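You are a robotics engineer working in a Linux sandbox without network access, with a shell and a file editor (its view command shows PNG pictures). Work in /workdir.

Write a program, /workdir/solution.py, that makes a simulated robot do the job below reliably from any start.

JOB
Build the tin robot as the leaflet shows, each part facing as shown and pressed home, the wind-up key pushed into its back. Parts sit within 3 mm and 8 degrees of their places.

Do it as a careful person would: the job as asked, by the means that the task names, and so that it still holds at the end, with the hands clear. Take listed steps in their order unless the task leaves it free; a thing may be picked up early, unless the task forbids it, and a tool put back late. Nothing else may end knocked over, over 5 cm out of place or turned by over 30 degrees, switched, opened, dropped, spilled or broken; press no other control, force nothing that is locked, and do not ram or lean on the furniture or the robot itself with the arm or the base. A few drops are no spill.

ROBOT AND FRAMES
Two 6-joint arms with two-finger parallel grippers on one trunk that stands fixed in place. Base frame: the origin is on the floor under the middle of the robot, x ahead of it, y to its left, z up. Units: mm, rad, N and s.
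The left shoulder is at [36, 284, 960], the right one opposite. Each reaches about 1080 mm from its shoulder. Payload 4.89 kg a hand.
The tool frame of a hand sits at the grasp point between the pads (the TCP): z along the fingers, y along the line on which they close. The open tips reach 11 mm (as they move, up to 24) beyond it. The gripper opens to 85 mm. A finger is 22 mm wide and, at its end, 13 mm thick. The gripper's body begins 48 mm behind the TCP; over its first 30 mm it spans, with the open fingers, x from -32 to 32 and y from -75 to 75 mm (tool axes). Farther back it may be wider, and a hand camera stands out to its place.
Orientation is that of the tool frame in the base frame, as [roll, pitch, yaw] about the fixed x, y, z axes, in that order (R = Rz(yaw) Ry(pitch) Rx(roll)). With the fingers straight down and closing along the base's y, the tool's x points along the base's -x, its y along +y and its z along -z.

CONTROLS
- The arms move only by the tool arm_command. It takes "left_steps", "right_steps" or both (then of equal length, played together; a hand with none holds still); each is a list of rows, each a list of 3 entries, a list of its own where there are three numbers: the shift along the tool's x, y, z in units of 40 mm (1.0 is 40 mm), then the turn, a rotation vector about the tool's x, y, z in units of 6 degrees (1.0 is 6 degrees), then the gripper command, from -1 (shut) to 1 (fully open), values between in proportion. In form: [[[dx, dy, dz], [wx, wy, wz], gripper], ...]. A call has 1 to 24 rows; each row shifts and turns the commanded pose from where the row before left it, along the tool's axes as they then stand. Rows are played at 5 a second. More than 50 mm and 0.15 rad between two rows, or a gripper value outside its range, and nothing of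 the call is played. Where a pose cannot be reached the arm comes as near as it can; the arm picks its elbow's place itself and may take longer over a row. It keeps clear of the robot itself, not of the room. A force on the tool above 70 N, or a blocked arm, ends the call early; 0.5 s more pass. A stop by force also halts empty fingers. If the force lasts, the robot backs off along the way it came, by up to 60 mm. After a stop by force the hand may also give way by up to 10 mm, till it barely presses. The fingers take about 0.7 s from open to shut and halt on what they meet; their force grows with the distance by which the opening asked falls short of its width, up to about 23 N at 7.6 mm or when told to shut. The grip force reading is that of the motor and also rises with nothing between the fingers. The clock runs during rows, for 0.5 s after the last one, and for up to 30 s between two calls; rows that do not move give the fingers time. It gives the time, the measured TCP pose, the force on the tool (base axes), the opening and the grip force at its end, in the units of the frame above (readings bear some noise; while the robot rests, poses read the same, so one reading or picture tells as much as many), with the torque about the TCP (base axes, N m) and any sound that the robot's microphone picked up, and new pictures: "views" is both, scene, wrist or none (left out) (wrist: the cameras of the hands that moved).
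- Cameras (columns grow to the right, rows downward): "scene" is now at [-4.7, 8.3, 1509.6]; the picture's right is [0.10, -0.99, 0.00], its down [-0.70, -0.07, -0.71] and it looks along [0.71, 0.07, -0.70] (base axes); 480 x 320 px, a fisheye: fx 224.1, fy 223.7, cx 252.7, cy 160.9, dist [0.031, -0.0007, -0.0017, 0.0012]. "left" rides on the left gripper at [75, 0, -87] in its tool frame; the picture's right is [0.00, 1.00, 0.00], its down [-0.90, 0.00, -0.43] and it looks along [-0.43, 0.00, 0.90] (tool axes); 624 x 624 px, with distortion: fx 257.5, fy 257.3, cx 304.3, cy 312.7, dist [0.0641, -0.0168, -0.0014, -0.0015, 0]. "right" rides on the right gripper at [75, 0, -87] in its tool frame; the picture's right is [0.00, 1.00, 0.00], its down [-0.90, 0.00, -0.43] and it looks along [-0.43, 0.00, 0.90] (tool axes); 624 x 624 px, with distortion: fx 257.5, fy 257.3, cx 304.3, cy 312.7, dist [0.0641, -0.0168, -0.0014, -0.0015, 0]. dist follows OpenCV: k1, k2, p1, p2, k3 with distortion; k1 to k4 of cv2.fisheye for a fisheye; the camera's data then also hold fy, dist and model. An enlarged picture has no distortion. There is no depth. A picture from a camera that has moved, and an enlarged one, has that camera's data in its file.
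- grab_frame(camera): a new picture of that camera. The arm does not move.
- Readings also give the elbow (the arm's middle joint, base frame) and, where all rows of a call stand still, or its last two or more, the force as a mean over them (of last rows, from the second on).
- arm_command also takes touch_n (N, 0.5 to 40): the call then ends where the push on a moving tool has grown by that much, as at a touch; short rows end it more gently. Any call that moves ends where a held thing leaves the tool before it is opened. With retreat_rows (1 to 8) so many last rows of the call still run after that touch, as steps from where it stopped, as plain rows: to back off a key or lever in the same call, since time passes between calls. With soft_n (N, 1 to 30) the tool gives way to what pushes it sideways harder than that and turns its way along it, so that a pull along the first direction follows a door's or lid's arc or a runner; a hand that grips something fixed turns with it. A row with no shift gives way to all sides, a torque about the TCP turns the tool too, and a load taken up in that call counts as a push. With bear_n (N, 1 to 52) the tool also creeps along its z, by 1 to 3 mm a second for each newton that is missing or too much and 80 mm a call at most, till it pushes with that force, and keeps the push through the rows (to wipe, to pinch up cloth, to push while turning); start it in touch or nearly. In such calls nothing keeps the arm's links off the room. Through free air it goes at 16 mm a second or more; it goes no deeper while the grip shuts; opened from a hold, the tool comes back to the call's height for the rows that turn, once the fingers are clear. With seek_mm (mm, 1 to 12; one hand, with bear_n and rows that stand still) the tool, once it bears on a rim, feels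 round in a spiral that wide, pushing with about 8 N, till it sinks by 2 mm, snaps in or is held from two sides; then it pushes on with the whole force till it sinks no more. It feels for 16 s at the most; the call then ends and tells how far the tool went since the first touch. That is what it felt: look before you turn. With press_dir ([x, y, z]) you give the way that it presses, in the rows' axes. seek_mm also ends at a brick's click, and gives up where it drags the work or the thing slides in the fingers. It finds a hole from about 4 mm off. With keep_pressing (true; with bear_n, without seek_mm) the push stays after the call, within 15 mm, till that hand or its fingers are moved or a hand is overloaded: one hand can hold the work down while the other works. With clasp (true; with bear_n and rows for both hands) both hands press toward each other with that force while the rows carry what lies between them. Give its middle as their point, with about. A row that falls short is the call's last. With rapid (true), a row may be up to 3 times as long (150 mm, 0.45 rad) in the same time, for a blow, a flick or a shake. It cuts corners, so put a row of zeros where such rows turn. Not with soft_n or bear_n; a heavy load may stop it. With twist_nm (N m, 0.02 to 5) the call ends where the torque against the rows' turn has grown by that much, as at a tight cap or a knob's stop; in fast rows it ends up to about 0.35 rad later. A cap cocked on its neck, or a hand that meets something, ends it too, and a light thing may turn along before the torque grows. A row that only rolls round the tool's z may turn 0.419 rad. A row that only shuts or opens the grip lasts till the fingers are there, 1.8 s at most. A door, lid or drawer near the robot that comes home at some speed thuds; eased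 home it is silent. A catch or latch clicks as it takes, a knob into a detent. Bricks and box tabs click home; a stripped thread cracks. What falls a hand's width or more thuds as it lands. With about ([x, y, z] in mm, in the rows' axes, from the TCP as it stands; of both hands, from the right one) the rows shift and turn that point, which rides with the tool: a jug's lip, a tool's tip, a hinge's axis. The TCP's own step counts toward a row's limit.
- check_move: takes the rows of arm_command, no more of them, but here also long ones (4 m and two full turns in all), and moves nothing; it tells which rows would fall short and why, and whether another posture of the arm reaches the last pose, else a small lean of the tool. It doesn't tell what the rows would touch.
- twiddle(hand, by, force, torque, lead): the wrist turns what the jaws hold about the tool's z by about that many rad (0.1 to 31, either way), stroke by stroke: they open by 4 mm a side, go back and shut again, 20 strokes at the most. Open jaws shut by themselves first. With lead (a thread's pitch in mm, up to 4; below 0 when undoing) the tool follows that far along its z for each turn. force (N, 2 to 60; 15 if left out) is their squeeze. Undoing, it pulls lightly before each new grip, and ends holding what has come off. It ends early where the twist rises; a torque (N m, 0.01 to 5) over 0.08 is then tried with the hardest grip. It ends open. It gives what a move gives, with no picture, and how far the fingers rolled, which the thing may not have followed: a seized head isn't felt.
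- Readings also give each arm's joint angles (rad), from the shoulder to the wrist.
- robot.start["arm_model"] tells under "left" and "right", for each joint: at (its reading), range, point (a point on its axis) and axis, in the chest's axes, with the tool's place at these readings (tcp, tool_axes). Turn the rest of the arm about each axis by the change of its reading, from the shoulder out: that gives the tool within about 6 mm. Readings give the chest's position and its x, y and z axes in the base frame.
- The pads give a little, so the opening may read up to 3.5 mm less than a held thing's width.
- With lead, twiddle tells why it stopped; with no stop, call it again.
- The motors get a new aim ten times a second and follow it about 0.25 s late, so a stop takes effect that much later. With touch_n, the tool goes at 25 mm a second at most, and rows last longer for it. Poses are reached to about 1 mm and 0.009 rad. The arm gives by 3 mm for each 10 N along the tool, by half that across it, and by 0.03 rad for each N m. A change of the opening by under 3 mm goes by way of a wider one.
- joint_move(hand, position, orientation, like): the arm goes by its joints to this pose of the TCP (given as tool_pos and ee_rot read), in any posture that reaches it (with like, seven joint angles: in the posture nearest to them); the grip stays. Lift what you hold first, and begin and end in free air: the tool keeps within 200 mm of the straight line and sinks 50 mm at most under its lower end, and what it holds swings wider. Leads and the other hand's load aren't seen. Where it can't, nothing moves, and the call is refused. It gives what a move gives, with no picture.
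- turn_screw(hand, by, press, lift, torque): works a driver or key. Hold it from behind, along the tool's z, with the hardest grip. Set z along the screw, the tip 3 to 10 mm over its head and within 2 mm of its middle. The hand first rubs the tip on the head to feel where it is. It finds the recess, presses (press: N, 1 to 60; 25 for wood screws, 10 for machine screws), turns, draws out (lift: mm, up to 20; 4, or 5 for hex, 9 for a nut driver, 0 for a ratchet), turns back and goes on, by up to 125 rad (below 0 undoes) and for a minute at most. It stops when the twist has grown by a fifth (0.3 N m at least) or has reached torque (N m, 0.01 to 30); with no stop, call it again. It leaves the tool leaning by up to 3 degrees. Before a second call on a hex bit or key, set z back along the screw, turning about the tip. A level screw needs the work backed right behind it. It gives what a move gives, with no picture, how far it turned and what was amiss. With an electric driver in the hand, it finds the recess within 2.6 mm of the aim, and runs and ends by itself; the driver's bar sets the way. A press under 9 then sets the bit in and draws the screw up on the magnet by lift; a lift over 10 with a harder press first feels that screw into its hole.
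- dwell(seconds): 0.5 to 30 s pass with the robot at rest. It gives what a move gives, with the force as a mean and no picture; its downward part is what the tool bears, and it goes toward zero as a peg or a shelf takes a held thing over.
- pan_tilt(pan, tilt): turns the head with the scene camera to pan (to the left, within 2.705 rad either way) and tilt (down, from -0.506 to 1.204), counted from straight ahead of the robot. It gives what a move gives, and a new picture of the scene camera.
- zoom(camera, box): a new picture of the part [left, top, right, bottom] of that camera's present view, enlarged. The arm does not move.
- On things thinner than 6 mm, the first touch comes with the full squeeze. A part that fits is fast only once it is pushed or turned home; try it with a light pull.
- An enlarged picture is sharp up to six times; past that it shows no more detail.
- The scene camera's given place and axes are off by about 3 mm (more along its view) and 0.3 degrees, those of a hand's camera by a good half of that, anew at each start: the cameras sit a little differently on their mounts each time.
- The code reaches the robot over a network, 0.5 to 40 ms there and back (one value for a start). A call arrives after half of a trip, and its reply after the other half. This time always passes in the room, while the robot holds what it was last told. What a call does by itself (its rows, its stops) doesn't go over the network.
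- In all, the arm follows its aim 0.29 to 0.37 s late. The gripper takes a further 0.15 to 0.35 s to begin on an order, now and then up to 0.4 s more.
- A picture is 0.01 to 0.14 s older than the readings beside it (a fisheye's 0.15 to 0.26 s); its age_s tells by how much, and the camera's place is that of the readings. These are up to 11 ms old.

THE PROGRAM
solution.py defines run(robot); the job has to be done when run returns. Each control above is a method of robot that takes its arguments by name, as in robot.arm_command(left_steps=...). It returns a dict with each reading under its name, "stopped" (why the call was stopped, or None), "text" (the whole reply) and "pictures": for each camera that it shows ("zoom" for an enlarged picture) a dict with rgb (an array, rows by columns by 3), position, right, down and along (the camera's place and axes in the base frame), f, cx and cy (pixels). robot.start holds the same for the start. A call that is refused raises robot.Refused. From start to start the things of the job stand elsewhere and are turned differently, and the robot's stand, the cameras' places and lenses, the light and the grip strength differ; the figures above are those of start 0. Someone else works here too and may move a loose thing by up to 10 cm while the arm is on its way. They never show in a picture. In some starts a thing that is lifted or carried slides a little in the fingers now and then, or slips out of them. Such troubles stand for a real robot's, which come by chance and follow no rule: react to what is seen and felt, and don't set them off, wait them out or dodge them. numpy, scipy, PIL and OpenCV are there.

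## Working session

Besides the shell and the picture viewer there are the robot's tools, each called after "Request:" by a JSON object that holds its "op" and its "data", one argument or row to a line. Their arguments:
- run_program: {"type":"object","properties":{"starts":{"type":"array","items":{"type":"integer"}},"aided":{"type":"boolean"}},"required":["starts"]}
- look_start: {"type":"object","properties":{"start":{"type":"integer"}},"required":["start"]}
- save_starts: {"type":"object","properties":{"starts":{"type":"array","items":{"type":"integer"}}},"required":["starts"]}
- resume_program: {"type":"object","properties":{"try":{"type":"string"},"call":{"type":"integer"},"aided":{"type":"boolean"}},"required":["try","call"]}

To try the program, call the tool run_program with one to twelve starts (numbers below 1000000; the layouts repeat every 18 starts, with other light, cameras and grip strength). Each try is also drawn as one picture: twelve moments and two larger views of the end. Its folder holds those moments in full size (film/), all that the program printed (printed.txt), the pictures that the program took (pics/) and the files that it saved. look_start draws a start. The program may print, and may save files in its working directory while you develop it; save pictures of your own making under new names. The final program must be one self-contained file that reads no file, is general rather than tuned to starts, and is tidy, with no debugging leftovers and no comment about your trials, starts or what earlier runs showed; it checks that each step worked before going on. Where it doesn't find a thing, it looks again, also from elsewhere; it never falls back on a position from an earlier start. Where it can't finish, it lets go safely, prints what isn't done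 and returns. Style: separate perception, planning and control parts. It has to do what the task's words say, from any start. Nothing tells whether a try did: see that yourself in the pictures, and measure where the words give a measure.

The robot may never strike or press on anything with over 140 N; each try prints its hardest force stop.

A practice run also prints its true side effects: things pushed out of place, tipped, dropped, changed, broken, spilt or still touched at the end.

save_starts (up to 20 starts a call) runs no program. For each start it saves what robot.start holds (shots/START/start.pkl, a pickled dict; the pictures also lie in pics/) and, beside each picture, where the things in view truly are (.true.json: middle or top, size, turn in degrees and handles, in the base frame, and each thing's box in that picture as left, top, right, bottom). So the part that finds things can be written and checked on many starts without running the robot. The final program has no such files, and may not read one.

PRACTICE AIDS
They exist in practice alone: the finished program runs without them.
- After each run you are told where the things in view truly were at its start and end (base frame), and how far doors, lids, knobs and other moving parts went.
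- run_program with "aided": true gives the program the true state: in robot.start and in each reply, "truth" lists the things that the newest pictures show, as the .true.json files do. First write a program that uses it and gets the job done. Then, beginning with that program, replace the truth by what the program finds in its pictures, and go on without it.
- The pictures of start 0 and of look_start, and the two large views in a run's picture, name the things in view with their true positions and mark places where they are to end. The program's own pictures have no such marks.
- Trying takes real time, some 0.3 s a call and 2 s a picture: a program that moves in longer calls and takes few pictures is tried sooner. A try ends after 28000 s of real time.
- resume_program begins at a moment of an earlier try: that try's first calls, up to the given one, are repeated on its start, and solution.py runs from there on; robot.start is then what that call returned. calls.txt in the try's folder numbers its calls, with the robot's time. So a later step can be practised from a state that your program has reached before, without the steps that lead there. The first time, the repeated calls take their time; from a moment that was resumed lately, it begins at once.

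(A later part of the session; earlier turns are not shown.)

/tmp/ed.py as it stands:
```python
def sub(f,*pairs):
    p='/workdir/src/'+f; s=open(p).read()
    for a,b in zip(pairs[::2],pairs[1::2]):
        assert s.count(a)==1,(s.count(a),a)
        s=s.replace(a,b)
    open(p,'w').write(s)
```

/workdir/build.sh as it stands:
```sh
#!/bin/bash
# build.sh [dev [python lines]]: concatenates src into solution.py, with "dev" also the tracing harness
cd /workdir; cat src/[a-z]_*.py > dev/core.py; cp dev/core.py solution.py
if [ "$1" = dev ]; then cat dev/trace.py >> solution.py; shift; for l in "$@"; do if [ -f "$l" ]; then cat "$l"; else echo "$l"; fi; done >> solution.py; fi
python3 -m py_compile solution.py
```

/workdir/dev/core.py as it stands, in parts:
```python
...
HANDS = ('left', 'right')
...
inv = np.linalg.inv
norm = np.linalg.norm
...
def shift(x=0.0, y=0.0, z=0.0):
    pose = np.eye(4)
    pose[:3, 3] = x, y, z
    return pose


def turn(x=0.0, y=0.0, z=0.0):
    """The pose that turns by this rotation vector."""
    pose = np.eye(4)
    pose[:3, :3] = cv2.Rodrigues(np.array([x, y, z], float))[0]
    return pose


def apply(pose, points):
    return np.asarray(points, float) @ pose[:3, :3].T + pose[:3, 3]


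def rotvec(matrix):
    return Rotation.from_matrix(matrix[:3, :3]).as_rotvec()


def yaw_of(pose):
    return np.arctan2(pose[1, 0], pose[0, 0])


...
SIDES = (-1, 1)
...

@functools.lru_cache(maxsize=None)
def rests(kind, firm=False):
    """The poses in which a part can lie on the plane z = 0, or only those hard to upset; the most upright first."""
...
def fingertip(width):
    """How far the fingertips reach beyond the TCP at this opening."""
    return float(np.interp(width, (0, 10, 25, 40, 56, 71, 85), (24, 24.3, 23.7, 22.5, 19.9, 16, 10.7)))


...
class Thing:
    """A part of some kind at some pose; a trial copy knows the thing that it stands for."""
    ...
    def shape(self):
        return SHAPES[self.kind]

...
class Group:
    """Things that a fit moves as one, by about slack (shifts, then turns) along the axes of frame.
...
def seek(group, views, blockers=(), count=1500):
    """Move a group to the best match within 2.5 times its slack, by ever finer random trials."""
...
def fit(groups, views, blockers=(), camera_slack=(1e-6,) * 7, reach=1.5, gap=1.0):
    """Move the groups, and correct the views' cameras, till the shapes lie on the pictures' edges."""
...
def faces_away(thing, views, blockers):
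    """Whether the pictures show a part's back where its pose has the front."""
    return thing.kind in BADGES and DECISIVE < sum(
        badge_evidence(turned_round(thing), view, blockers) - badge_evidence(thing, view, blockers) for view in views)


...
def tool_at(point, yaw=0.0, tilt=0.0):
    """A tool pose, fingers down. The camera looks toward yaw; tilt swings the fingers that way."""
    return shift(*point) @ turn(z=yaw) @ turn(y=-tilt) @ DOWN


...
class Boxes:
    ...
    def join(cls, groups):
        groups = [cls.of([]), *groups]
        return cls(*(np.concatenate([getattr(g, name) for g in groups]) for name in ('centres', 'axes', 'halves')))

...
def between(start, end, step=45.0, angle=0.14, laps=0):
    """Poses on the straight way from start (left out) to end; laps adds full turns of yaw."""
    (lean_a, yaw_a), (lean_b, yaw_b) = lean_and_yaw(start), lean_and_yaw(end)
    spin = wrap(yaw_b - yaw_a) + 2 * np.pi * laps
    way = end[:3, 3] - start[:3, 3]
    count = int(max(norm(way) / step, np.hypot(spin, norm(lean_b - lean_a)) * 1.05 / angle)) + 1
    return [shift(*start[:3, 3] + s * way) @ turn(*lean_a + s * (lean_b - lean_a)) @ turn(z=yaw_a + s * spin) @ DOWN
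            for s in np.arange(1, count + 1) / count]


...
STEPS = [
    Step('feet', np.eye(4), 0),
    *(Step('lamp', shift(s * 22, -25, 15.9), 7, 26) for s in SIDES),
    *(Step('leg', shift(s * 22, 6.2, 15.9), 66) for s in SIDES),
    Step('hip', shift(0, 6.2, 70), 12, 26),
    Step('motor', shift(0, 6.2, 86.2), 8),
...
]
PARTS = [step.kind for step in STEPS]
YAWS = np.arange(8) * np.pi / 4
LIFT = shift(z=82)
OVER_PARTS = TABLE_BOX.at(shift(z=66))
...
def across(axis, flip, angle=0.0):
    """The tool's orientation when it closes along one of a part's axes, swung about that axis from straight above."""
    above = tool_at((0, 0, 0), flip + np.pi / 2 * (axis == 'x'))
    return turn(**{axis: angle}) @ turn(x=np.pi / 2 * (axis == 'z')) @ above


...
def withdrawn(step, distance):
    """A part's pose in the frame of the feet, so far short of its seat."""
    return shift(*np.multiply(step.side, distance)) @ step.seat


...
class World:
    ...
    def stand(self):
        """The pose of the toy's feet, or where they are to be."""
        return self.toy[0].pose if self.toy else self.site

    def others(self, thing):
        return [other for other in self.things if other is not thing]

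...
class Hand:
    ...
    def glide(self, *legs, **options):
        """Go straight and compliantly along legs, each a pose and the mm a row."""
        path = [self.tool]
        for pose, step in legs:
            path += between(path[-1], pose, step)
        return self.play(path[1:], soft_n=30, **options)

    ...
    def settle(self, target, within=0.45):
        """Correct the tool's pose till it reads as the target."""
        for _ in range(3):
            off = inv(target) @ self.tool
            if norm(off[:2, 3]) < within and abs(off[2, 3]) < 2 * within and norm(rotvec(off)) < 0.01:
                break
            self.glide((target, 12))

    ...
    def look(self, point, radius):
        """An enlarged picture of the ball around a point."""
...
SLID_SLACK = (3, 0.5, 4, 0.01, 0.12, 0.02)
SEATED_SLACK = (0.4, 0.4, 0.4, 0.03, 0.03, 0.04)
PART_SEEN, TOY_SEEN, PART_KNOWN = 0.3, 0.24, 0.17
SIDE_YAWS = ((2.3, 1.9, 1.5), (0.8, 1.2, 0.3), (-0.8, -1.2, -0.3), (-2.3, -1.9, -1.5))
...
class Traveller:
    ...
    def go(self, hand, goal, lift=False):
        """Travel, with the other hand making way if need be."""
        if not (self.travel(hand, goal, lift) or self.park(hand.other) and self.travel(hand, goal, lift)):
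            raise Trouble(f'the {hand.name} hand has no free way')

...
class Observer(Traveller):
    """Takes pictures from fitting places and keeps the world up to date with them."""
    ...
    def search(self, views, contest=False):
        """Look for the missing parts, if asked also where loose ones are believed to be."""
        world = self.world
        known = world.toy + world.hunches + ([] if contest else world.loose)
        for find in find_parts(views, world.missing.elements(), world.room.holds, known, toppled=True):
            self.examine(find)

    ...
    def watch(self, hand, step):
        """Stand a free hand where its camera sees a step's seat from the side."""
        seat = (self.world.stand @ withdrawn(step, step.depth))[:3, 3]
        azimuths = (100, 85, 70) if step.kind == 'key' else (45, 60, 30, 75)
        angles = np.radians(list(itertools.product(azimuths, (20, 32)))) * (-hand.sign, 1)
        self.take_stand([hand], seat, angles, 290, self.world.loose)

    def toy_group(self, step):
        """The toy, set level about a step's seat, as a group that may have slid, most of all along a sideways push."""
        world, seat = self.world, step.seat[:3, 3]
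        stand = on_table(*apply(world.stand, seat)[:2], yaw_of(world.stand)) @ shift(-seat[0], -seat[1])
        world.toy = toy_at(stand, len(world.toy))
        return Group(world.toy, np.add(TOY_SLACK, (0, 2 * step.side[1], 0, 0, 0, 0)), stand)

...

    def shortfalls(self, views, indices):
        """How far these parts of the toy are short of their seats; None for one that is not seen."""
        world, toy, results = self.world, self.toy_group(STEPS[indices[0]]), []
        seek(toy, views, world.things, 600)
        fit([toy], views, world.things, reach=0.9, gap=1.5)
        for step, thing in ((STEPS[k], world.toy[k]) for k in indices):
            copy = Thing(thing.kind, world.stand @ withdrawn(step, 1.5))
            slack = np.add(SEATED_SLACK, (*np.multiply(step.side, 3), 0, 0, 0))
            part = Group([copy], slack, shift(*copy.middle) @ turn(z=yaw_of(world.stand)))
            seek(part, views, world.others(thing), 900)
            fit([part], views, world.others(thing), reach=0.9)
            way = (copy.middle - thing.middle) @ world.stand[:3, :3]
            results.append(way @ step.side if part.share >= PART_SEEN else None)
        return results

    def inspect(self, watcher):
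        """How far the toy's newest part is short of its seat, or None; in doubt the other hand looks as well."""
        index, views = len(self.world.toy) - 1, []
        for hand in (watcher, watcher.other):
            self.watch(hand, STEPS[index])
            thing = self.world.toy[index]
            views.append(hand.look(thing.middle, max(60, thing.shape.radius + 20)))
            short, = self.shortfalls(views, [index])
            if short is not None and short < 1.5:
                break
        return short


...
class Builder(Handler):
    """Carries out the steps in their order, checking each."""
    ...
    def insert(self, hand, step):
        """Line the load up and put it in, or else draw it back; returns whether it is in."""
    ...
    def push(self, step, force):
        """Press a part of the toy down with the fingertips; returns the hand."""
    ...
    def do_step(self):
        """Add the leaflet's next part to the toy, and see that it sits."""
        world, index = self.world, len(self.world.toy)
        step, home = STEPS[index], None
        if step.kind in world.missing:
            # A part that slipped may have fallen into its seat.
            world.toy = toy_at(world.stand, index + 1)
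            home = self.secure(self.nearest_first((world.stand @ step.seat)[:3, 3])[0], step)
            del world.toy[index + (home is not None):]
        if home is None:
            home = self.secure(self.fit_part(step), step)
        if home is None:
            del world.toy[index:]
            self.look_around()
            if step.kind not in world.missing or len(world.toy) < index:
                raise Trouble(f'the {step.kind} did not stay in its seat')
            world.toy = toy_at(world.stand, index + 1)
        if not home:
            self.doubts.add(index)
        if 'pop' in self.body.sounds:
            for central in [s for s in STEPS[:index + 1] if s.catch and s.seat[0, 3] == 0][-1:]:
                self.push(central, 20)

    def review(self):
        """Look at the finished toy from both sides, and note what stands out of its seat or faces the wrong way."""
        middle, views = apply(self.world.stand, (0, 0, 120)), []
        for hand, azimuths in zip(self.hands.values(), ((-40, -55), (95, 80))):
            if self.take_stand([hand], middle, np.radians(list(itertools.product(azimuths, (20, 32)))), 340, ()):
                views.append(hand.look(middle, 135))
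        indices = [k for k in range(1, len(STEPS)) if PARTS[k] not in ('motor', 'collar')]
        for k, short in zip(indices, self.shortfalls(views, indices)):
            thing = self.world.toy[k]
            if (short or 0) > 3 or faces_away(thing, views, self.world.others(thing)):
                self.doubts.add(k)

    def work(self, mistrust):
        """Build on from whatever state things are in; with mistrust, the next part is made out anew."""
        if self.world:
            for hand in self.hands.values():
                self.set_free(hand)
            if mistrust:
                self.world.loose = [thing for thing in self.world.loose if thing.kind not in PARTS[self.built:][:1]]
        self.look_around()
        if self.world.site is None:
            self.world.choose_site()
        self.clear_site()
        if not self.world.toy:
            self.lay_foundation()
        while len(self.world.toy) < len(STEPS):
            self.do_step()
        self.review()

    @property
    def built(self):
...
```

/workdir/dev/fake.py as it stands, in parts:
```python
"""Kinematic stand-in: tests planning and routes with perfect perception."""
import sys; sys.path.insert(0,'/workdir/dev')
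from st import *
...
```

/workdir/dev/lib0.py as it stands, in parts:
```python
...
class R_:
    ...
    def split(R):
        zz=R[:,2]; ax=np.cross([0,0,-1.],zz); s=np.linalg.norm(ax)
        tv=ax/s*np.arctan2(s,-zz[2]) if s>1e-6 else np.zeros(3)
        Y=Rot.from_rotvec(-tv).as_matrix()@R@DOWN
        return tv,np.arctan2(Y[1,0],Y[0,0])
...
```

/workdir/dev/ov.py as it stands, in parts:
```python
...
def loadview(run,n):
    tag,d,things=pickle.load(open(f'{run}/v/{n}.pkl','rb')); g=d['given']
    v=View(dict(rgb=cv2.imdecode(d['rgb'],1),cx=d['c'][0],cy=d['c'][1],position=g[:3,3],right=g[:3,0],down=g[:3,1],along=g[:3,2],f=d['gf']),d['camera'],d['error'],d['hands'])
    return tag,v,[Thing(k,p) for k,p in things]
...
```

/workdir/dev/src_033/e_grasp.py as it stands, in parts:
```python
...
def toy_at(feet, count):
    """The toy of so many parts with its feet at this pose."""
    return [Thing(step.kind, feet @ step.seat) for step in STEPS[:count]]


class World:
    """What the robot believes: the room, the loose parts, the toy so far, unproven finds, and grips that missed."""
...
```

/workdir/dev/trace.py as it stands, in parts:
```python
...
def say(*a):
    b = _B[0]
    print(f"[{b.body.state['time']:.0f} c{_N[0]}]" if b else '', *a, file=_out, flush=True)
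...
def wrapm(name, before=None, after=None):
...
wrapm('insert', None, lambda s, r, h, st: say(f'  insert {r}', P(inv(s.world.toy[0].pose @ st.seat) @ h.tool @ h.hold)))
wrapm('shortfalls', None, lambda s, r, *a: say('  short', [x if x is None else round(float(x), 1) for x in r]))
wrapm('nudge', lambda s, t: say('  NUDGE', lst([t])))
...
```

```bash
cd /workdir; cp -r src dev/src_035; grep -h -A3 "PUSH" runs/0[23]*/trace.txt | grep -E "PUSH|bear" | cut -c1-150 | head -40; cat > /tmp/e1.py <<'E'
import sys; sys.path.insert(0,'/workdir/dev')
from ed import sub
sub('g_job.py', '''SEATED_SLACK = (0.4, 0.4, 0.4, 0.03, 0.03, 0.04)
''', '''SEATED_SLACK = (0.4, 0.4, 3.4, 0.03, 0.03, 0.04)
KEY_SLACK = (0.7, 2.5, 0.8, 0.04, 0.1, 0.03)
''')
sub('g_job.py', '''    def shortfalls(self, views, indices):
        """How far these parts of the toy are short of their seats; None for one that is not seen."""
        world, toy, results = self.world, self.toy_group(STEPS[indices[0]]), []
        seek(toy, views, world.things, 600)
        fit([toy], views, world.things, reach=0.9, gap=1.5)
        for step, thing in ((STEPS[k], world.toy[k]) for k in indices):
            copy = Thing(thing.kind, world.stand @ withdrawn(step, 1.5))
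            slack = np.add(SEATED_SLACK, (*np.multiply(step.side, 3), 0, 0, 0))
            part = Group([copy], slack, shift(*copy.middle) @ turn(z=yaw_of(world.stand)))
            seek(part, views, world.others(thing), 900)
            fit([part], views, world.others(thing), reach=0.9)
            way = (copy.middle - thing.middle) @ world.stand[:3, :3]
            results.append(way @ step.side if part.share >= PART_SEEN else None)
        return results
''', '''    def offsets(self, views, indices):
        """How these parts of the toy are shifted and turned about their middles, in the toy's axes; None if unseen."""
        def tried(step, thing, roll):
            centre = shift(*thing.middle) @ turn(z=yaw_of(world.stand))
            guess = centre @ shift(*np.multiply(step.side, 1.5)) @ turn(y=roll)
            copy = Thing(thing.kind, guess @ inv(centre) @ thing.pose)
            part = Group([copy], KEY_SLACK if step.kind == 'key' else SEATED_SLACK, guess)
            seek(part, views, world.others(thing), 900)
            fit([part], views, world.others(thing), reach=0.9)
            return part.share, inv(centre) @ copy.pose @ inv(thing.pose) @ centre

        world, toy, results = self.world, self.toy_group(STEPS[indices[0]]), []
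        seek(toy, views, world.things, 600)
        fit([toy], views, world.things, reach=0.9, gap=1.5)
        for k in indices:
            rolls = np.linspace(-0.8, 0.8, 9) if k == KEY else (0,)
            share, offset = max((tried(STEPS[k], world.toy[k], roll) for roll in rolls), key=lambda found: found[0])
            results.append(offset if share >= PART_SEEN else None)
        return results

    def side_view(self, hand, index):
        """A picture of a part of the toy from a hand's side."""
        self.watch(hand, STEPS[index])
        thing = self.world.toy[index]
        return hand.look(thing.middle, max(60, thing.shape.radius + 20))
''')
sub('g_job.py', '''            self.watch(hand, STEPS[index])
            thing = self.world.toy[index]
            views.append(hand.look(thing.middle, max(60, thing.shape.radius + 20)))
            short, = self.shortfalls(views, [index])
            if short is not None and short < 1.5:
''', '''            views.append(self.side_view(hand, index))
            offset, = self.offsets(views, [index])
            short = None if offset is None else offset[:3, 3] @ STEPS[index].side
            if short is not None and short < 1.5:
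''')
sub('g_job.py', '''            for central in [s for s in STEPS[:index + 1] if s.catch and s.seat[0, 3] == 0][-1:]:
                self.push(central, 20)
''', '''            caught = [k for k in range(index + 1) if STEPS[k].catch]
            central = [k for k in caught if STEPS[k].seat[0, 3] == 0]
            for k in sorted({*caught[-1:], *central[-1:]}, reverse=True):
                self.push(STEPS[k], min(STEPS[k].catch, 20))

    def press_bow(self, hand, offset, height):
        """Press the key's bow on a hand's side down to a height above the level."""
        bows = apply(offset, (0, 25, 0))
        tip = shift(bows[0] - 14 * hand.sign, 34, bows[2] + 9 + height)
        tool = self.world.toy[KEY].pose @ tip @ bow_presser(hand.sign)
        above = shift(z=22) @ tool
        hand.asked = 0
        self.go(hand, above @ shift(z=-70))
        if not hand.glide((above, 6), (shift(z=8) @ tool, 3), touch_n=3):
            hand.settle(shift(z=8) @ tool)
            hand.glide((tool, 0.7), touch_n=3)
        hand.glide((above, 4), (above @ shift(z=-70), 12))

    def level_key(self):
        """Set the key's bows level, as the jolts of later steps roll it on its shaft."""
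        hand, height = self.hands[HANDS[0]], 1.0
        for attempt in range(6):
            offset, = self.offsets([self.side_view(hand.other, KEY)], [KEY])
            if offset is None or abs(roll := rotvec(offset)[1]) < 0.06:
                return
            if attempt:
                height -= np.clip(14 * roll * hand.sign, -2, 2)
            hand = max(self.hands.values(), key=lambda each: each.sign * roll)
            self.watch(hand.other, STEPS[KEY])
            self.press_bow(hand, offset, height)
''')
sub('g_job.py', '''        """Look at the finished toy from both sides, and note what stands out of its seat or faces the wrong way."""''',
 '''        """Look at the finished toy from both sides, and note what is out of its seat, askew or facing backward."""''')
sub('g_job.py', '''        for k, short in zip(indices, self.shortfalls(views, indices)):
            thing = self.world.toy[k]
            if (short or 0) > 3 or faces_away(thing, views, self.world.others(thing)):
                self.doubts.add(k)
''', '''        for k, offset in zip(indices, self.offsets(views, indices)):
            thing = self.world.toy[k]
            amiss = offset is not None and (offset[:3, 3] @ STEPS[k].side > 3 or norm(rotvec(offset)) > np.radians(8))
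            if amiss or faces_away(thing, views, self.world.others(thing)):
                self.doubts.add(k)
''')
sub('g_job.py', '''            self.do_step()
        self.review()
''', '''            self.do_step()
        self.level_key()
        self.review()
''')
sub('e_grasp.py', '''PARTS = [step.kind for step in STEPS]
''', '''PARTS = [step.kind for step in STEPS]
KEY = PARTS.index('key')
''')
sub('e_grasp.py', '''@functools.lru_cache(maxsize=None)
def pinches(''', '''def bow_presser(sign):
    """The pose of a shut hand that leans in from one side of the toy, with its lowest edge at the origin."""
    return turn(y=-0.96 * sign) @ across('x', 0) @ shift(0, 13 * sign, -fingertip(0))


@functools.lru_cache(maxsize=None)
def pinches(''')
E
python3 /tmp/e1.py; ./build.sh; python3 - <<'E'
import sys; sys.path.insert(0,'/workdir/dev')
from core import *
np.set_printoptions(precision=2,suppress=True)
for s in SIDES:
    t=bow_presser(s); print(s, t[:3,2], apply(t,[(0,13,24),(0,-13,24),(11,13,24)]))
E
cat dev/fake.py
```

```text
[931 c384]   PUSH yoke 20
[941 c388]    > r {'bear_n': 20} [-2.  -2.  18.8] w 0.0 z 940.7  
-1 [-0.82  0.   -0.57] [[  0.     0.     0.  ]
 [ 14.91  -0.   -21.3 ]
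 [  0.   -11.     0.  ]]
1 [ 0.82  0.   -0.57] [[-14.91   0.   -21.3 ]
 [  0.     0.     0.  ]
 [-14.91 -11.   -21.3 ]]
"""Kinematic stand-in: tests planning and routes with perfect perception."""
import sys; sys.path.insert(0,'/workdir/dev')
from st import *
import time, traceback, io
TOPPLE=float(sys.argv[2]) if len(sys.argv)>2 else 0
class Fake:
    class Refused(Exception): pass
    def __init__(s):
        s.tool={'left':tool_at((620,184,1088)),'right':tool_at((588,-310,1100))}; s.w={'left':85.,'right':85.}; s.t=0; s.closing=0; s.calls=0; s.pics=0; s.notes=[]; s.start=s.reply(); s.start['pictures']={'left':None,'right':None}
    def reply(s,stopped=None,text=''):
        d=dict(time=s.t,stopped=stopped,text=text)
        for h in HANDS: d[h+'_tool_pos']=s.tool[h][:3,3].copy(); d[h+'_ee_rot']=Rotation.from_matrix(s.tool[h][:3,:3]).as_euler('xyz'); d[h+'_grip_width']=s.w[h]; d[h+'_ft_force']=np.zeros(3)
        return d
    def dwell(s,seconds): s.t+=seconds; return s.reply()
    def arm_command(s,left_steps=None,right_steps=None,**o):
        s.calls+=1; n=len(left_steps or right_steps); assert 1<=n<=24; s.t+=0.5+0.2*n
        for h,rows in(('left',left_steps),('right',right_steps)):
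            for d,w,g in rows or ():
                assert norm(d)*40<=50 and norm(w)*np.radians(6)<=0.15 and -1<=g<=1,(norm(d)*40,norm(w)*np.radians(6))
                s.tool[h]=s.tool[h]@shift(*np.array(d)*40)@turn(*np.array(w)*np.radians(6))
                if not solve_arm(h,s.tool[h]): s.notes.append(f'unreachable {h} {s.tool[h][:3,3]}')
                want=(g+1)*42.5
                if want==0 or abs(want-s.closing+10)<1e-6: s.w[h]=s.closing
                else: s.w[h]=want
        if 'soft_n' not in o and 'bear_n' not in o and len(rows or [0])==2: s.t+=0.9
        return s.reply(text='heard: snap' if 'bear_n' in o else '')
def room_of(front,L):
    R=Room.__new__(Room); R.front=front; R.leaflet=L; half,height=LEAFLET_SIZE[0]/2+20,LEAFLET_SIZE[1]
    R.boxes=Boxes.join([Boxes.of([((-3,120),(-half,half),(-60,height+5))]).at(L@turn(y=LEAFLET_LEAN)),Boxes.of([((20,220),(-half,half),(0,30))]).at(L)]); return R
def layout(s):
    if s<18:
        F,front,L=pickle.load(open(f'/workdir/dev/tiles/found{s}.pkl','rb')); w=World(room_of(front,L)); w.loose=[Thing(k,p) for k,p,_ in F]; return w
    r=np.random.default_rng(s); front=r.choice([535,585,635]); R=room_of(front,on_table(front+r.uniform(390,460),r.uniform(-140,140),r.uniform(-.17,.17))); T=[]; cy=r.uniform(-120,120)
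    for k in PARTS:
        while 1:
            t=Thing(k,on_table(r.uniform(front+20,front+420),cy+r.uniform(-380,380),r.uniform(-3.14,3.14))); pts=apply(t.pose,t.shape.skin)
            if R.holds(pts,10).all() and boxes_of([t]).gap(R.boxes)>25 and boxes_of([t]).gap(boxes_of(T))>22 and min(norm(t.middle[:2]-(60,y)) for y in(420,-420))<1025: T.append(t); break
    w=World(R); w.loose=T; return w
class B(Builder):
    def pic(s,n): s.body.robot.pics+=n
    def look_around(s):
        s.wide_views()
        if s.world: s.body.robot.notes.append('look_around'); return
        s.world=layout(s.n)
        for h in s.hands.values():
            if len(s.circle(h))<3: s.body.robot.notes.append('few calib views')
        for t in s.world.loose: s.tell_front(t)
        if TOPPLE:
            r=np.random.default_rng(s.n)
            for t in s.world.loose:
                if r.random()<TOPPLE and t.kind not in('feet','hip','key'):
                    R=[x for x in rests(t.kind)[1:] if x[2,2]>-.3 or t.kind in('lamp','beacon','motor','head')]; x=R[r.integers(len(R))]
                    c=Thing(t.kind,on_table(*t.middle[:2],r.uniform(0,6.28))@shift(*-apply(x,t.shape.middle)[:2])@x)
                    if boxes_of([c]).gap(s.world.obstacles(t))>0: t.pose=c.pose
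    def examine(s,find):
        n=len([v for yaws in SIDE_YAWS for v in s.close_view(find,yaws,75)])
        if n<3: s.body.robot.notes.append(f'examine {n}')
    def sight(s,*a,**k): s.pic(1); return True
    def line_up(s,hand,step):
        s.pic(2); o=hand.other; eye=o.tool@CAMERA_IN_TOOL; l=apply(inv(eye),(s.world.toy[0].pose@step.seat)[:3,3])
        if not(200<l[2]<400 and norm(l[:2])<130): s.body.robot.notes.append(f'no watcher {step.kind}')
    def shortfalls(s,v,k): return [0.]*len(k)
    def take(s,t,g): s.body.robot.closing=g.width; s.takes+=1; return super().take(t,g)
    def park(s,h): s.parks+=1; return super().park(h)
def look(s,p,r): s.body.robot.pics+=1
Hand.look=look; core.polish=lambda *a:1; core.badge_evidence=lambda t,*a: float(t.pose is not None and not hasattr(t,"flip")); _tr=core.turned_round
def tr(t): x=_tr(t); x.flip=1; return x
core.turned_round=tr
if __name__=='__main__':
  for n in eval(sys.argv[1]):
    r=Fake(); b=B(r); b.n=n; b.parks=b.takes=0; t=time.process_time()
    out=io.StringIO()
    try:
        with contextlib.redirect_stdout(out): b.build()
    except Exception: print(traceback.format_exc()[-700:])
    print(n,'parts',len(b.world.toy),f't {r.t:.0f} calls {r.calls} pics {r.pics} takes {b.takes} parks {b.parks} cpu {time.process_time()-t:.0f}',r.notes[:4],set(l for l in out.getvalue().split('\n') if l and 'nothing' not in l) or '',flush=True)
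```

```bash
cd /workdir; sed -i 's/shift(0, 13 \* sign, -fingertip(0))/shift(0, -13 * sign, -fingertip(0))/' src/e_grasp.py; python3 - <<'E'
s=open('dev/fake.py').read()
s=s.replace("    def shortfalls(s,v,k): return [0.]*len(k)\n","""    def offsets(s,v,k):
        if k==[KEY] and s.built==18:
            s.rolls=getattr(s,'rolls',[.2,.1,-.1,0] if s.n%2 else [-.2,.1,.1,0]); return [shift(z=-1)@turn(x=-.05,y=s.rolls.pop(0))]
        return [np.eye(4)]*len(k)
""")
open('dev/fake.py','w').write(s)
s=open('dev/trace.py').read()
s=s.replace("wrapm('shortfalls', None, lambda s, r, *a: say('  short', [x if x is None else round(float(x), 1) for x in r]))",
"wrapm('offsets', None, lambda s, r, v, ks: say('  offs', [x.n for x in v], '; '.join(f'{PARTS[k]} ' + ('None' if x is None else P(x)) for k, x in zip(ks, r))))\nwrapm('press_bow', lambda s, h, o, z: say('  BOW', h.name, round(float(z), 1)))")
open('dev/trace.py','w').write(s)
E
./build.sh; cat > dev/t_off.py <<'E'
import sys; sys.path.insert(0,'/workdir/dev')
from ov import *
import re,time
np.set_printoptions(precision=1,suppress=True,linewidth=200)
def P(p): return f'{p[:3,3]} r{np.degrees(rotvec(p))}'
run='runs/035_start10'
cnt=10
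for l in open(run+'/trace.txt'):
    m=re.search(r'== state (\d+)',l)
    if m: cnt=max(int(m[1])+1,10)
    m=re.search(r'KEY \[(\d+)\] (.*) toy \[(.*?)\] r\[(.*?)\]',l)
    if m:
        _,v,_=loadview(run,int(m[1])); p=[float(x) for x in m[3].split()]; r=np.radians([float(x) for x in m[4].split()])
        o=Observer.__new__(Observer); o.world=World(None); o.world.toy=toy_at(shift(*p)@turn(*r),cnt); t=time.time()
        off,=o.offsets([v],[KEY]); print(m[1],m[2],'->',None if off is None else P(off),f'{time.time()-t:.1f}s')
E
python3 dev/t_off.py; python3 dev/fake.py "range(0,18)" | cut -c1-200
```

```text
66 0.61/194 [-0.   0.1 -1.1] r[-2.9 -2.1  0.3] -> [-0.1  0.1 -1.1] r[-2.9 -2.2  0.3] 1.6s
67 0.63/111 [-0.7  0.1 -0.8] r[-3.4 -0.5 -0.3] -> [-1.1  0.1 -0.7] r[-3.7 -0.1 -0.1] 1.3s
68 0.61/195 [-0.5  0.2 -0.8] r[-3.  -0.1  0.4] -> [-0.1  0.2 -1. ] r[-2.9 -0.2  0.4] 1.9s
69 0.61/195 [ 0.2  0.1 -1.1] r[-3.1 -0.1  0.2] -> [-1.4  0.4 -0.5] r[-3.   0.1  0.5] 1.8s
70 0.63/113 [ 0.2 -0.  -1.1] r[-4.6 -0.2 -0.1] -> [-0.2 -0.  -1. ] r[-4.4 -0.2 -0. ] 0.9s
71 0.62/195 [ 0.3  0.1 -1.1] r[-3.1 -0.5  0.4] -> [-0.   0.2 -1. ] r[-3.  -0.5  0.3] 1.5s
72 0.62/195 [ 0.2  0.1 -1.1] r[-2.9 -0.4  0.4] -> [-0.   0.1 -1. ] r[-2.9 -0.5  0.5] 1.4s
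73 0.63/111 [ 0.2 -0.  -1.2] r[-4.5 -0.3 -0.2] -> [-0.   0.1 -1.1] r[-4.3 -0.2  0.1] 1.1s
74 0.62/194 [-0.2  0.2 -0.9] r[-3.   0.1  0.5] -> [-1.1  0.3 -0.6] r[-3.   0.1  0.3] 1.4s
75 0.62/195 [-1.   0.3 -0.6] r[-3.1  0.2  0.2] -> [ 0.6 -0.  -1.2] r[-3.   0.   0.6] 1.4s
76 0.61/110 [-0.7  0.4 -0.7] r[-3.3  3.3  0.5] -> [ 0.1  0.2 -1. ] r[-3.3  3.3  0.7] 1.0s
77 0.57/196 [ 0.5 -0.1 -1. ] r[-3.3  4.   0. ] -> [ 0.2 -0.1 -0.9] r[-3.5  4.  -0.3] 1.5s
78 0.57/196 [ 0.7 -0.1 -0.9] r[-3.2  3.9  0.1] -> [ 0.5 -0.3 -0.3] r[-3.3  4.3 -0.1] 1.6s
79 0.60/118 [ 0.3  0.2 -1.1] r[-4.3  3.4  0.5] -> [-0.4  0.5 -0.9] r[-4.2  3.7  1.1] 1.2s
80 0.56/196 [ 0.4 -0.1 -0.6] r[-3.2  4.1  0.1] -> [ 0.4 -0.1 -0.6] r[-3.4  4.1  0. ] 1.5s
81 0.56/196 [-0.  -0.  -0.7] r[-3.4  3.9 -0. ] -> [-0.2  0.1 -0.8] r[-3.3  3.9 -0.2] 1.7s
82 0.63/108 [-0.1 -0.1 -1.1] r[-4.2 -3.7  0.4] -> [-0.6 -0.1 -0.9] r[-4.5 -3.2  0.4] 1.0s
83 0.63/196 [-0.9  0.3 -0.7] r[-2.9 -3.3  1.1] -> [-0.8  0.3 -0.8] r[-3.  -3.3  1.1] 1.7s
84 0.63/196 [-1.4  0.4 -0.6] r[-2.8 -3.4  1.3] -> [-1.   0.3 -0.8] r[-2.9 -3.3  1.1] 1.7s
85 0.63/101 [-0.2  0.4 -1. ] r[-2.8 -0.9  1.2] -> [-0.6  0.1 -0.9] r[-3.1 -1.2  0.1] 1.1s
86 0.62/194 [-0.7  0.3 -0.8] r[-2.9 -1.1  0.7] -> [ 0.3  0.2 -1.1] r[-3.  -1.2  0.6] 1.7s
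87 0.62/194 [ 0.7  0.  -1.3] r[-3.  -1.2  1. ] -> [-0.   0.2 -1.1] r[-3.  -1.3  0.7] 1.8s
88 0.64/113 [-1.2  0.8 -0.7] r[-4.2  0.   0.3] -> [-0.1  0.4 -1.1] r[-4.4 -0.2 -0.5] 1.2s
89 0.62/195 [ 0.2  0.1 -1.1] r[-2.9 -0.2 -0.3] -> [ 0.2  0.1 -1.1] r[-3.  -0.2 -0.1] 1.7s
90 0.62/195 [ 0.1  0.2 -1. ] r[-3.  -0.3 -0.4] -> [-0.2  0.3 -0.9] r[-3.1 -0.3 -0.4] 1.6s
91 0.64/111 [-0.9  0.5 -0.8] r[-4.2 -0.6 -0.2] -> [-0.   0.3 -1.1] r[-4.  -0.7  0.2] 1.2s
92 0.61/195 [ 0.2  0.2 -1. ] r[-3.  -0.4 -0.2] -> [-0.1  0.3 -0.9] r[-3.  -0.4 -0.2] 1.6s
93 0.63/195 [ 0.2  0.2 -1. ] r[-2.9 -0.4 -0.3] -> [-0.3  0.3 -0.9] r[-2.9 -0.4 -0.2] 1.7s
98 0.68/196 [ 1.5  0.7 -0.6] r[-3.1 -0.2 -0.3] -> [ 1.1  0.6 -0.9] r[-3.1 -0.1 -0.5] 1.9s
103 0.67/196 [ 2.   0.7 -0.5] r[-3.2 -0.3 -0.2] -> [ 0.7  0.5 -1.1] r[-3.  -0.3 -0.4] 1.8s
108 0.67/194 [ 1.   0.7 -0.9] r[-3.  -0.6 -0.5] -> [ 1.1  0.6 -0.9] r[-3.  -0.6 -0.3] 2.0s
113 0.67/195 [ 0.9  0.6 -1.1] r[-2.9 -0.8 -0.5] -> [ 1.3  0.4 -1.2] r[-3.  -0.8 -0.3] 1.8s
118 0.64/197 [ 0.8  0.8 -1.1] r[-3.1 -3.9 -0.4] -> [ 1.   0.8 -1.1] r[-3.2 -3.9 -0.2] 1.7s
123 0.56/204 [ 2.1  1.  -0.5] r[ -3.6 -11.2   0.3] -> [ 0.6  0.7 -1. ] r[ -3.2 -11.   -0.5] 1.8s
128 0.54/204 [ 0.7  0.7 -0.9] r[ -3.4 -11.2   0. ] -> [ 0.4  0.7 -1. ] r[ -3.3 -11.1   0.1] 1.8s
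133 0.55/203 [ 0.7  0.8 -0.9] r[ -3.3 -11.1   0.6] -> [ 0.9  0.9 -0.8] r[ -3.3 -11.2   0.3] 2.1s
0 parts 18 t 705 calls 291 pics 108 takes 23 parks 5 cpu 12 [] 
:24])}, **options)
  File "/workdir/dev/core.py", line 1550, in command
    self.state = self.call('arm_command', **{name + '_steps': r for name, r in rows.items()}, **options)
                 ~~~~~~~~~^^^^^^^^^^^^^^^^^^^^^^^^^^^^^^^^^^^^^^^^^^^^^^^^^^^^^^^^^^^^^^^^^^^^^^^^^^^^^^
  File "/workdir/dev/core.py", line 1542, in call
    reply = getattr(self.robot, control)(**arguments)
  File "/workdir/dev/fake.py", line 19, in arm_command
    assert norm(d)*40<=50 and norm(w)*np.radians(6)<=0.15 and -1<=g<=1,(norm(d)*40,norm(w)*np.radians(6))
           ^^^^^^^^^^^^^^^^^^^^^^^^^^^^^^^^^^^^^^^^^^^^^^^^^^^^^^^^^^^
AssertionError: (np.float64(24.398740471673463), np.float64(0.15092456355340053))

1 parts 18 t 632 calls 258 pics 99 takes 20 parks 7 cpu 9 [] 
2 parts 18 t 802 calls 315 pics 112 takes 25 parks 5 cpu 12 [] 
3 parts 18 t 766 calls 309 pics 112 takes 24 parks 7 cpu 8 [] 
4 parts 18 t 698 calls 284 pics 105 takes 21 parks 9 cpu 6 [] 
5 parts 18 t 754 calls 301 pics 110 takes 23 parks 7 cpu 7 [] 
6 parts 18 t 674 calls 276 pics 104 takes 20 parks 6 cpu 4 [] 
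:24])}, **options)
  File "/workdir/dev/core.py", line 1550, in command
    self.state = self.call('arm_command', **{name + '_steps': r for name, r in rows.items()}, **options)
                 ~~~~~~~~~^^^^^^^^^^^^^^^^^^^^^^^^^^^^^^^^^^^^^^^^^^^^^^^^^^^^^^^^^^^^^^^^^^^^^^^^^^^^^^
  File "/workdir/dev/core.py", line 1542, in call
    reply = getattr(self.robot, control)(**arguments)
  File "/workdir/dev/fake.py", line 19, in arm_command
    assert norm(d)*40<=50 and norm(w)*np.radians(6)<=0.15 and -1<=g<=1,(norm(d)*40,norm(w)*np.radians(6))
           ^^^^^^^^^^^^^^^^^^^^^^^^^^^^^^^^^^^^^^^^^^^^^^^^^^^^^^^^^^^
AssertionError: (np.float64(24.398740471673293), np.float64(0.15092456355340025))

7 parts 18 t 649 calls 260 pics 101 takes 21 parks 9 cpu 4 [] 
8 parts 18 t 681 calls 285 pics 106 takes 22 parks 3 cpu 8 [] 
9 parts 18 t 715 calls 295 pics 109 takes 23 parks 6 cpu 4 [] 
10 parts 18 t 669 calls 275 pics 104 takes 20 parks 8 cpu 3 [] 
:24])}, **options)
  File "/workdir/dev/core.py", line 1550, in command
    self.state = self.call('arm_command', **{name + '_steps': r for name, r in rows.items()}, **options)
                 ~~~~~~~~~^^^^^^^^^^^^^^^^^^^^^^^^^^^^^^^^^^^^^^^^^^^^^^^^^^^^^^^^^^^^^^^^^^^^^^^^^^^^^^
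  File "/workdir/dev/core.py", line 1542, in call
    reply = getattr(self.robot, control)(**arguments)
  File "/workdir/dev/fake.py", line 19, in arm_command
    assert norm(d)*40<=50 and norm(w)*np.radians(6)<=0.15 and -1<=g<=1,(norm(d)*40,norm(w)*np.radians(6))
           ^^^^^^^^^^^^^^^^^^^^^^^^^^^^^^^^^^^^^^^^^^^^^^^^^^^^^^^^^^^
AssertionError: (np.float64(24.398740471673456), np.float64(0.15092456355340017))

11 parts 18 t 693 calls 285 pics 105 takes 23 parks 5 cpu 5 [] 
12 parts 18 t 782 calls 322 pics 114 takes 25 parks 8 cpu 6 [] 
h[:24])}, **options)
  File "/workdir/dev/core.py", line 1550, in command
    self.state = self.call('arm_command', **{name + '_steps': r for name, r in rows.items()}, **options)
                 ~~~~~~~~~^^^^^^^^^^^^^^^^^^^^^^^^^^^^^^^^^^^^^^^^^^^^^^^^^^^^^^^^^^^^^^^^^^^^^^^^^^^^^^
  File "/workdir/dev/core.py", line 1542, in call
    reply = getattr(self.robot, control)(**arguments)
  File "/workdir/dev/fake.py", line 19, in arm_command
    assert norm(d)*40<=50 and norm(w)*np.radians(6)<=0.15 and -1<=g<=1,(norm(d)*40,norm(w)*np.radians(6))
           ^^^^^^^^^^^^^^^^^^^^^^^^^^^^^^^^^^^^^^^^^^^^^^^^^^^^^^^^^^^
AssertionError: (np.float64(24.39874047167347), np.float64(0.1509245635534005))

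13 parts 18 t 708 calls 289 pics 106 takes 24 parks 6 cpu 6 [] 
14 parts 18 t 665 calls 275 pics 104 takes 21 parks 3 cpu 6 [] 
[:24])}, **options)
  File "/workdir/dev/core.py", line 1550, in command
    self.state = self.call('arm_command', **{name + '_steps': r for name, r in rows.items()}, **options)
                 ~~~~~~~~~^^^^^^^^^^^^^^^^^^^^^^^^^^^^^^^^^^^^^^^^^^^^^^^^^^^^^^^^^^^^^^^^^^^^^^^^^^^^^^
  File "/workdir/dev/core.py", line 1542, in call
    reply = getattr(self.robot, control)(**arguments)
  File "/workdir/dev/fake.py", line 19, in arm_command
    assert norm(d)*40<=50 and norm(w)*np.radians(6)<=0.15 and -1<=g<=1,(norm(d)*40,norm(w)*np.radians(6))
           ^^^^^^^^^^^^^^^^^^^^^^^^^^^^^^^^^^^^^^^^^^^^^^^^^^^^^^^^^^^
AssertionError: (np.float64(24.398740471673392), np.float64(0.1509245635534004))

15 parts 18 t 707 calls 286 pics 105 takes 23 parks 8 cpu 7 [] 
16 parts 18 t 714 calls 293 pics 108 takes 23 parks 5 cpu 3 [] 
:24])}, **options)
  File "/workdir/dev/core.py", line 1550, in command
    self.state = self.call('arm_command', **{name + '_steps': r for name, r in rows.items()}, **options)
                 ~~~~~~~~~^^^^^^^^^^^^^^^^^^^^^^^^^^^^^^^^^^^^^^^^^^^^^^^^^^^^^^^^^^^^^^^^^^^^^^^^^^^^^^
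  File "/workdir/dev/core.py", line 1542, in call
    reply = getattr(self.robot, control)(**arguments)
  File "/workdir/dev/fake.py", line 19, in arm_command
    assert norm(d)*40<=50 and norm(w)*np.radians(6)<=0.15 and -1<=g<=1,(norm(d)*40,norm(w)*np.radians(6))
           ^^^^^^^^^^^^^^^^^^^^^^^^^^^^^^^^^^^^^^^^^^^^^^^^^^^^^^^^^^^
AssertionError: (np.float64(24.398740471673364), np.float64(0.15092456355340023))

17 parts 18 t 633 calls 268 pics 101 takes 22 parks 5 cpu 4 [] 
```

```bash
cd /workdir; cat > /tmp/e2.py <<'E'
import sys; sys.path.insert(0,'/workdir/dev')
from ed import sub
sub('d_plan.py', '''    count = int(max(norm(way) / step, np.hypot(spin, norm(lean_b - lean_a)) * 1.05 / angle)) + 1
''', '''    turning = np.sqrt(spin ** 2 + norm(lean_b - lean_a) ** 2 + norm(spin * np.cross(lean_a, lean_b)))
    count = int(max(norm(way) / step, 1.05 * turning / angle)) + 1
''')
E
python3 /tmp/e2.py; ./build.sh; python3 - <<'E'
import sys; sys.path.insert(0,'/workdir/dev')
from core import *
r=np.random.default_rng(0); m=0
for _ in range(2000):
    a,b=(tool_at((0,0,0),r.uniform(-3,3),r.uniform(0,1.6))@turn(z=r.uniform(-3,3)) for _ in range(2))
    p=[a]+between(a,b); m=max(m,max(norm(rotvec(inv(x)@y)) for x,y in zip(p,p[1:])))
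print(m)
E
python3 dev/fake.py "range(0,30)" | cut -c1-200
cat > dev/x_pop.py <<'E'

_sec = Builder.secure
def secure(self, hand, step):
    r = _sec(self, hand, step)
    if len(self.world.toy) - 1 in POPS: self.body.sounds.add('pop')
    return r
Builder.secure = secure
POPS = (2, 8, 11, 12, 13, 17)
E
```

```text
0.13332488856030994
0 parts 18 t 707 calls 291 pics 108 takes 23 parks 5 cpu 6 [] 
1 parts 18 t 679 calls 274 pics 104 takes 20 parks 7 cpu 6 [] 
2 parts 18 t 805 calls 315 pics 112 takes 25 parks 5 cpu 10 [] 
3 parts 18 t 768 calls 309 pics 112 takes 24 parks 7 cpu 6 [] 
4 parts 18 t 699 calls 284 pics 105 takes 21 parks 9 cpu 7 [] 
5 parts 18 t 755 calls 301 pics 110 takes 23 parks 7 cpu 8 [] 
6 parts 18 t 676 calls 276 pics 104 takes 20 parks 6 cpu 4 [] 
7 parts 18 t 697 calls 276 pics 106 takes 21 parks 9 cpu 4 [] 
8 parts 18 t 683 calls 285 pics 106 takes 22 parks 3 cpu 7 [] 
9 parts 18 t 716 calls 295 pics 109 takes 23 parks 6 cpu 5 [] 
10 parts 18 t 670 calls 275 pics 104 takes 20 parks 8 cpu 4 [] 
11 parts 18 t 741 calls 301 pics 110 takes 23 parks 5 cpu 6 [] 
12 parts 18 t 784 calls 322 pics 114 takes 25 parks 8 cpu 6 [] 
13 parts 18 t 755 calls 305 pics 111 takes 24 parks 6 cpu 10 [] 
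14 parts 18 t 666 calls 275 pics 104 takes 21 parks 3 cpu 8 [] 
15 parts 18 t 755 calls 302 pics 110 takes 23 parks 8 cpu 8 [] 
16 parts 18 t 716 calls 293 pics 108 takes 23 parks 5 cpu 4 [] 
17 parts 18 t 681 calls 284 pics 106 takes 22 parks 5 cpu 5 [] 
18 parts 18 t 729 calls 304 pics 110 takes 24 parks 6 cpu 5 [] 
19 parts 18 t 731 calls 296 pics 110 takes 24 parks 3 cpu 6 [] 
20 parts 18 t 747 calls 304 pics 110 takes 24 parks 3 cpu 8 [] 
21 parts 18 t 679 calls 283 pics 106 takes 21 parks 7 cpu 6 [] 
22 parts 18 t 786 calls 315 pics 113 takes 25 parks 6 cpu 7 [] 
23 parts 18 t 652 calls 269 pics 104 takes 21 parks 3 cpu 5 [] 
24 parts 18 t 684 calls 282 pics 106 takes 22 parks 3 cpu 5 [] 
25 parts 18 t 666 calls 276 pics 106 takes 22 parks 3 cpu 5 [] 
26 parts 18 t 800 calls 325 pics 117 takes 27 parks 4 cpu 8 [] 
27 parts 18 t 679 calls 279 pics 105 takes 21 parks 9 cpu 6 [] 
28 parts 18 t 755 calls 300 pics 111 takes 24 parks 7 cpu 7 [] 
29 parts 18 t 734 calls 294 pics 110 takes 24 parks 2 cpu 7 [] 
```

```bash
cd /workdir; ./build.sh dev TIME_CAP=3000 dev/x_pop.py
```

```text
(no output)
```

Request:
{"op": "run_program", "data": {
  "starts": [15,1]
}}

```text
start 15: the program ran to its end; ended at 1004 s after 480 calls; force stops 0; side effects: none; picture: runs/036_start15/film.png
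truly, at the start (base frame, mm): robot foot unit middle [670.0, -194.0, 781.0], turned -61.0 degrees; ribbed leg middle [666.0, 32.0, 767.0], turned -108.0 degrees; ribbed leg middle [874.0, -39.0, 767.0], turned 136.0 degrees; clockwork motor middle [726.0, -296.0, 762.0], turned -157.0 degrees; dial panel middle [801.0, -471.0, 761.0], turned 162.0 degrees; wind-up key middle [646.0, -297.0, 747.0], turned 61.0 degrees; neck collar middle [681.0, -499.0, 744.0], turned -145.0 degrees; toe lamp middle [567.0, -88.0, 747.0], turned -104.0 degrees; toe lamp middle [582.0, -236.0, 747.0], turned 91.0 degrees; hip block middle [664.0, 144.0, 752.0], turned -106.0 degrees; chest shell middle [780.0, 128.0, 771.0], turned 17.0 degrees; shoulder yoke middle [892.0, 122.0, 765.0], turned 73.0 degrees; claw arm middle [803.0, -93.0, 752.0], turned -22.0 degrees; claw arm middle [773.0, -373.0, 752.0], turned 89.0 degrees; robot head middle [663.0, -42.0, 761.0], turned 0.0 degrees; head beacon middle [871.0, -308.0, 749.0], turned -104.0 degrees
truly, at the end (base frame, mm): robot foot unit middle [691.0, 1.0, 781.0], turned -90.0 degrees; ribbed leg middle [697.0, 23.0, 783.0], turned -180.0 degrees; ribbed leg middle [697.0, -21.0, 783.0], turned -162.0 degrees; clockwork motor middle [696.0, 1.0, 848.0], turned -90.0 degrees; dial panel middle [664.0, 0.0, 859.0], turned -90.0 degrees; wind-up key middle [723.0, 0.0, 855.0], turned -92.0 degrees; neck collar middle [697.0, 1.0, 901.0], turned -24.0 degrees; toe lamp middle [666.0, 23.0, 763.0], turned -122.0 degrees; toe lamp middle [666.0, -21.0, 763.0], turned 79.0 degrees; hip block middle [695.0, 1.0, 822.0], turned -89.0 degrees; chest shell middle [694.0, 0.0, 857.0], turned -90.0 degrees; shoulder yoke middle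 [697.0, 1.0, 892.0], turned -89.0 degrees; claw arm middle [672.0, -52.0, 884.0], turned -88.0 degrees; claw arm middle [671.0, 52.0, 884.0], turned -90.0 degrees; robot head middle [697.0, 1.0, 927.0], turned -89.0 degrees; head beacon middle [697.0, 0.0, 951.0], turned -67.0 degrees
Not fitted: nothing.
Fitted, but in doubt: nothing.
parts 18 time 1003.9 calls 480 cpu 102

start 1: the program ran to its end; ended at 1268 s after 580 calls; force stops 0; side effects: none; picture: runs/036_start1/film.png
truly, at the start (base frame, mm): robot foot unit middle [622.0, 63.0, 781.0], turned -31.0 degrees; ribbed leg middle [793.0, 254.0, 767.0], turned -172.0 degrees; ribbed leg middle [927.0, -250.0, 767.0], turned 156.0 degrees; clockwork motor middle [868.0, -473.0, 762.0], turned 150.0 degrees; dial panel middle [939.0, -122.0, 761.0], turned 79.0 degrees; wind-up key middle [668.0, -223.0, 747.0], turned -16.0 degrees; neck collar middle [656.0, -39.0, 744.0], turned 80.0 degrees; toe lamp middle [694.0, -88.0, 747.0], turned -74.0 degrees; toe lamp middle [735.0, -148.0, 747.0], turned 42.0 degrees; hip block middle [666.0, 238.0, 752.0], turned -47.0 degrees; chest shell middle [615.0, 357.0, 771.0], turned 133.0 degrees; shoulder yoke middle [837.0, 94.0, 765.0], turned -101.0 degrees; claw arm middle [878.0, 267.0, 752.0], turned 91.0 degrees; claw arm middle [658.0, -324.0, 752.0], turned -1.0 degrees; robot head middle [787.0, -84.0, 761.0], turned 111.0 degrees; head beacon middle [611.0, -406.0, 749.0], turned 25.0 degrees
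truly, at the end (base frame, mm): robot foot unit middle [680.0, 60.0, 781.0], turned -90.0 degrees; ribbed leg middle [686.0, 82.0, 783.0], turned 101.0 degrees; ribbed leg middle [686.0, 38.0, 783.0], turned -125.0 degrees; dial panel middle [653.0, 59.0, 859.0], turned -90.0 degrees; wind-up key middle [712.0, 59.0, 855.0], turned -89.0 degrees; neck collar middle [687.0, 59.0, 901.0], turned 154.0 degrees; toe lamp middle [655.0, 81.0, 763.0], turned -35.0 degrees; toe lamp middle [655.0, 37.0, 763.0], turned 19.0 degrees; hip block middle [685.0, 60.0, 822.0], turned -90.0 degrees; chest shell middle [683.0, 60.0, 857.0], turned -90.0 degrees; shoulder yoke middle [686.0, 60.0, 892.0], turned -90.0 degrees; claw arm middle [660.0, 112.0, 884.0], turned -90.0 degrees; claw arm middle [660.0, 8.0, 884.0], turned -90.0 degrees; robot head middle [686.0, 60.0, 927.0], turned -91.0 degrees; head beacon middle [686.0, 60.0, 951.0], turned 127.0 degrees; aerial middle [686.0, 41.0, 960.0], turned 97.0 degrees
Trouble: the arm slipped.
Trouble: the head slipped.
Not fitted: nothing.
Fitted, but in doubt: nothing.
parts 18 time 1268.4 calls 580 cpu 177
```

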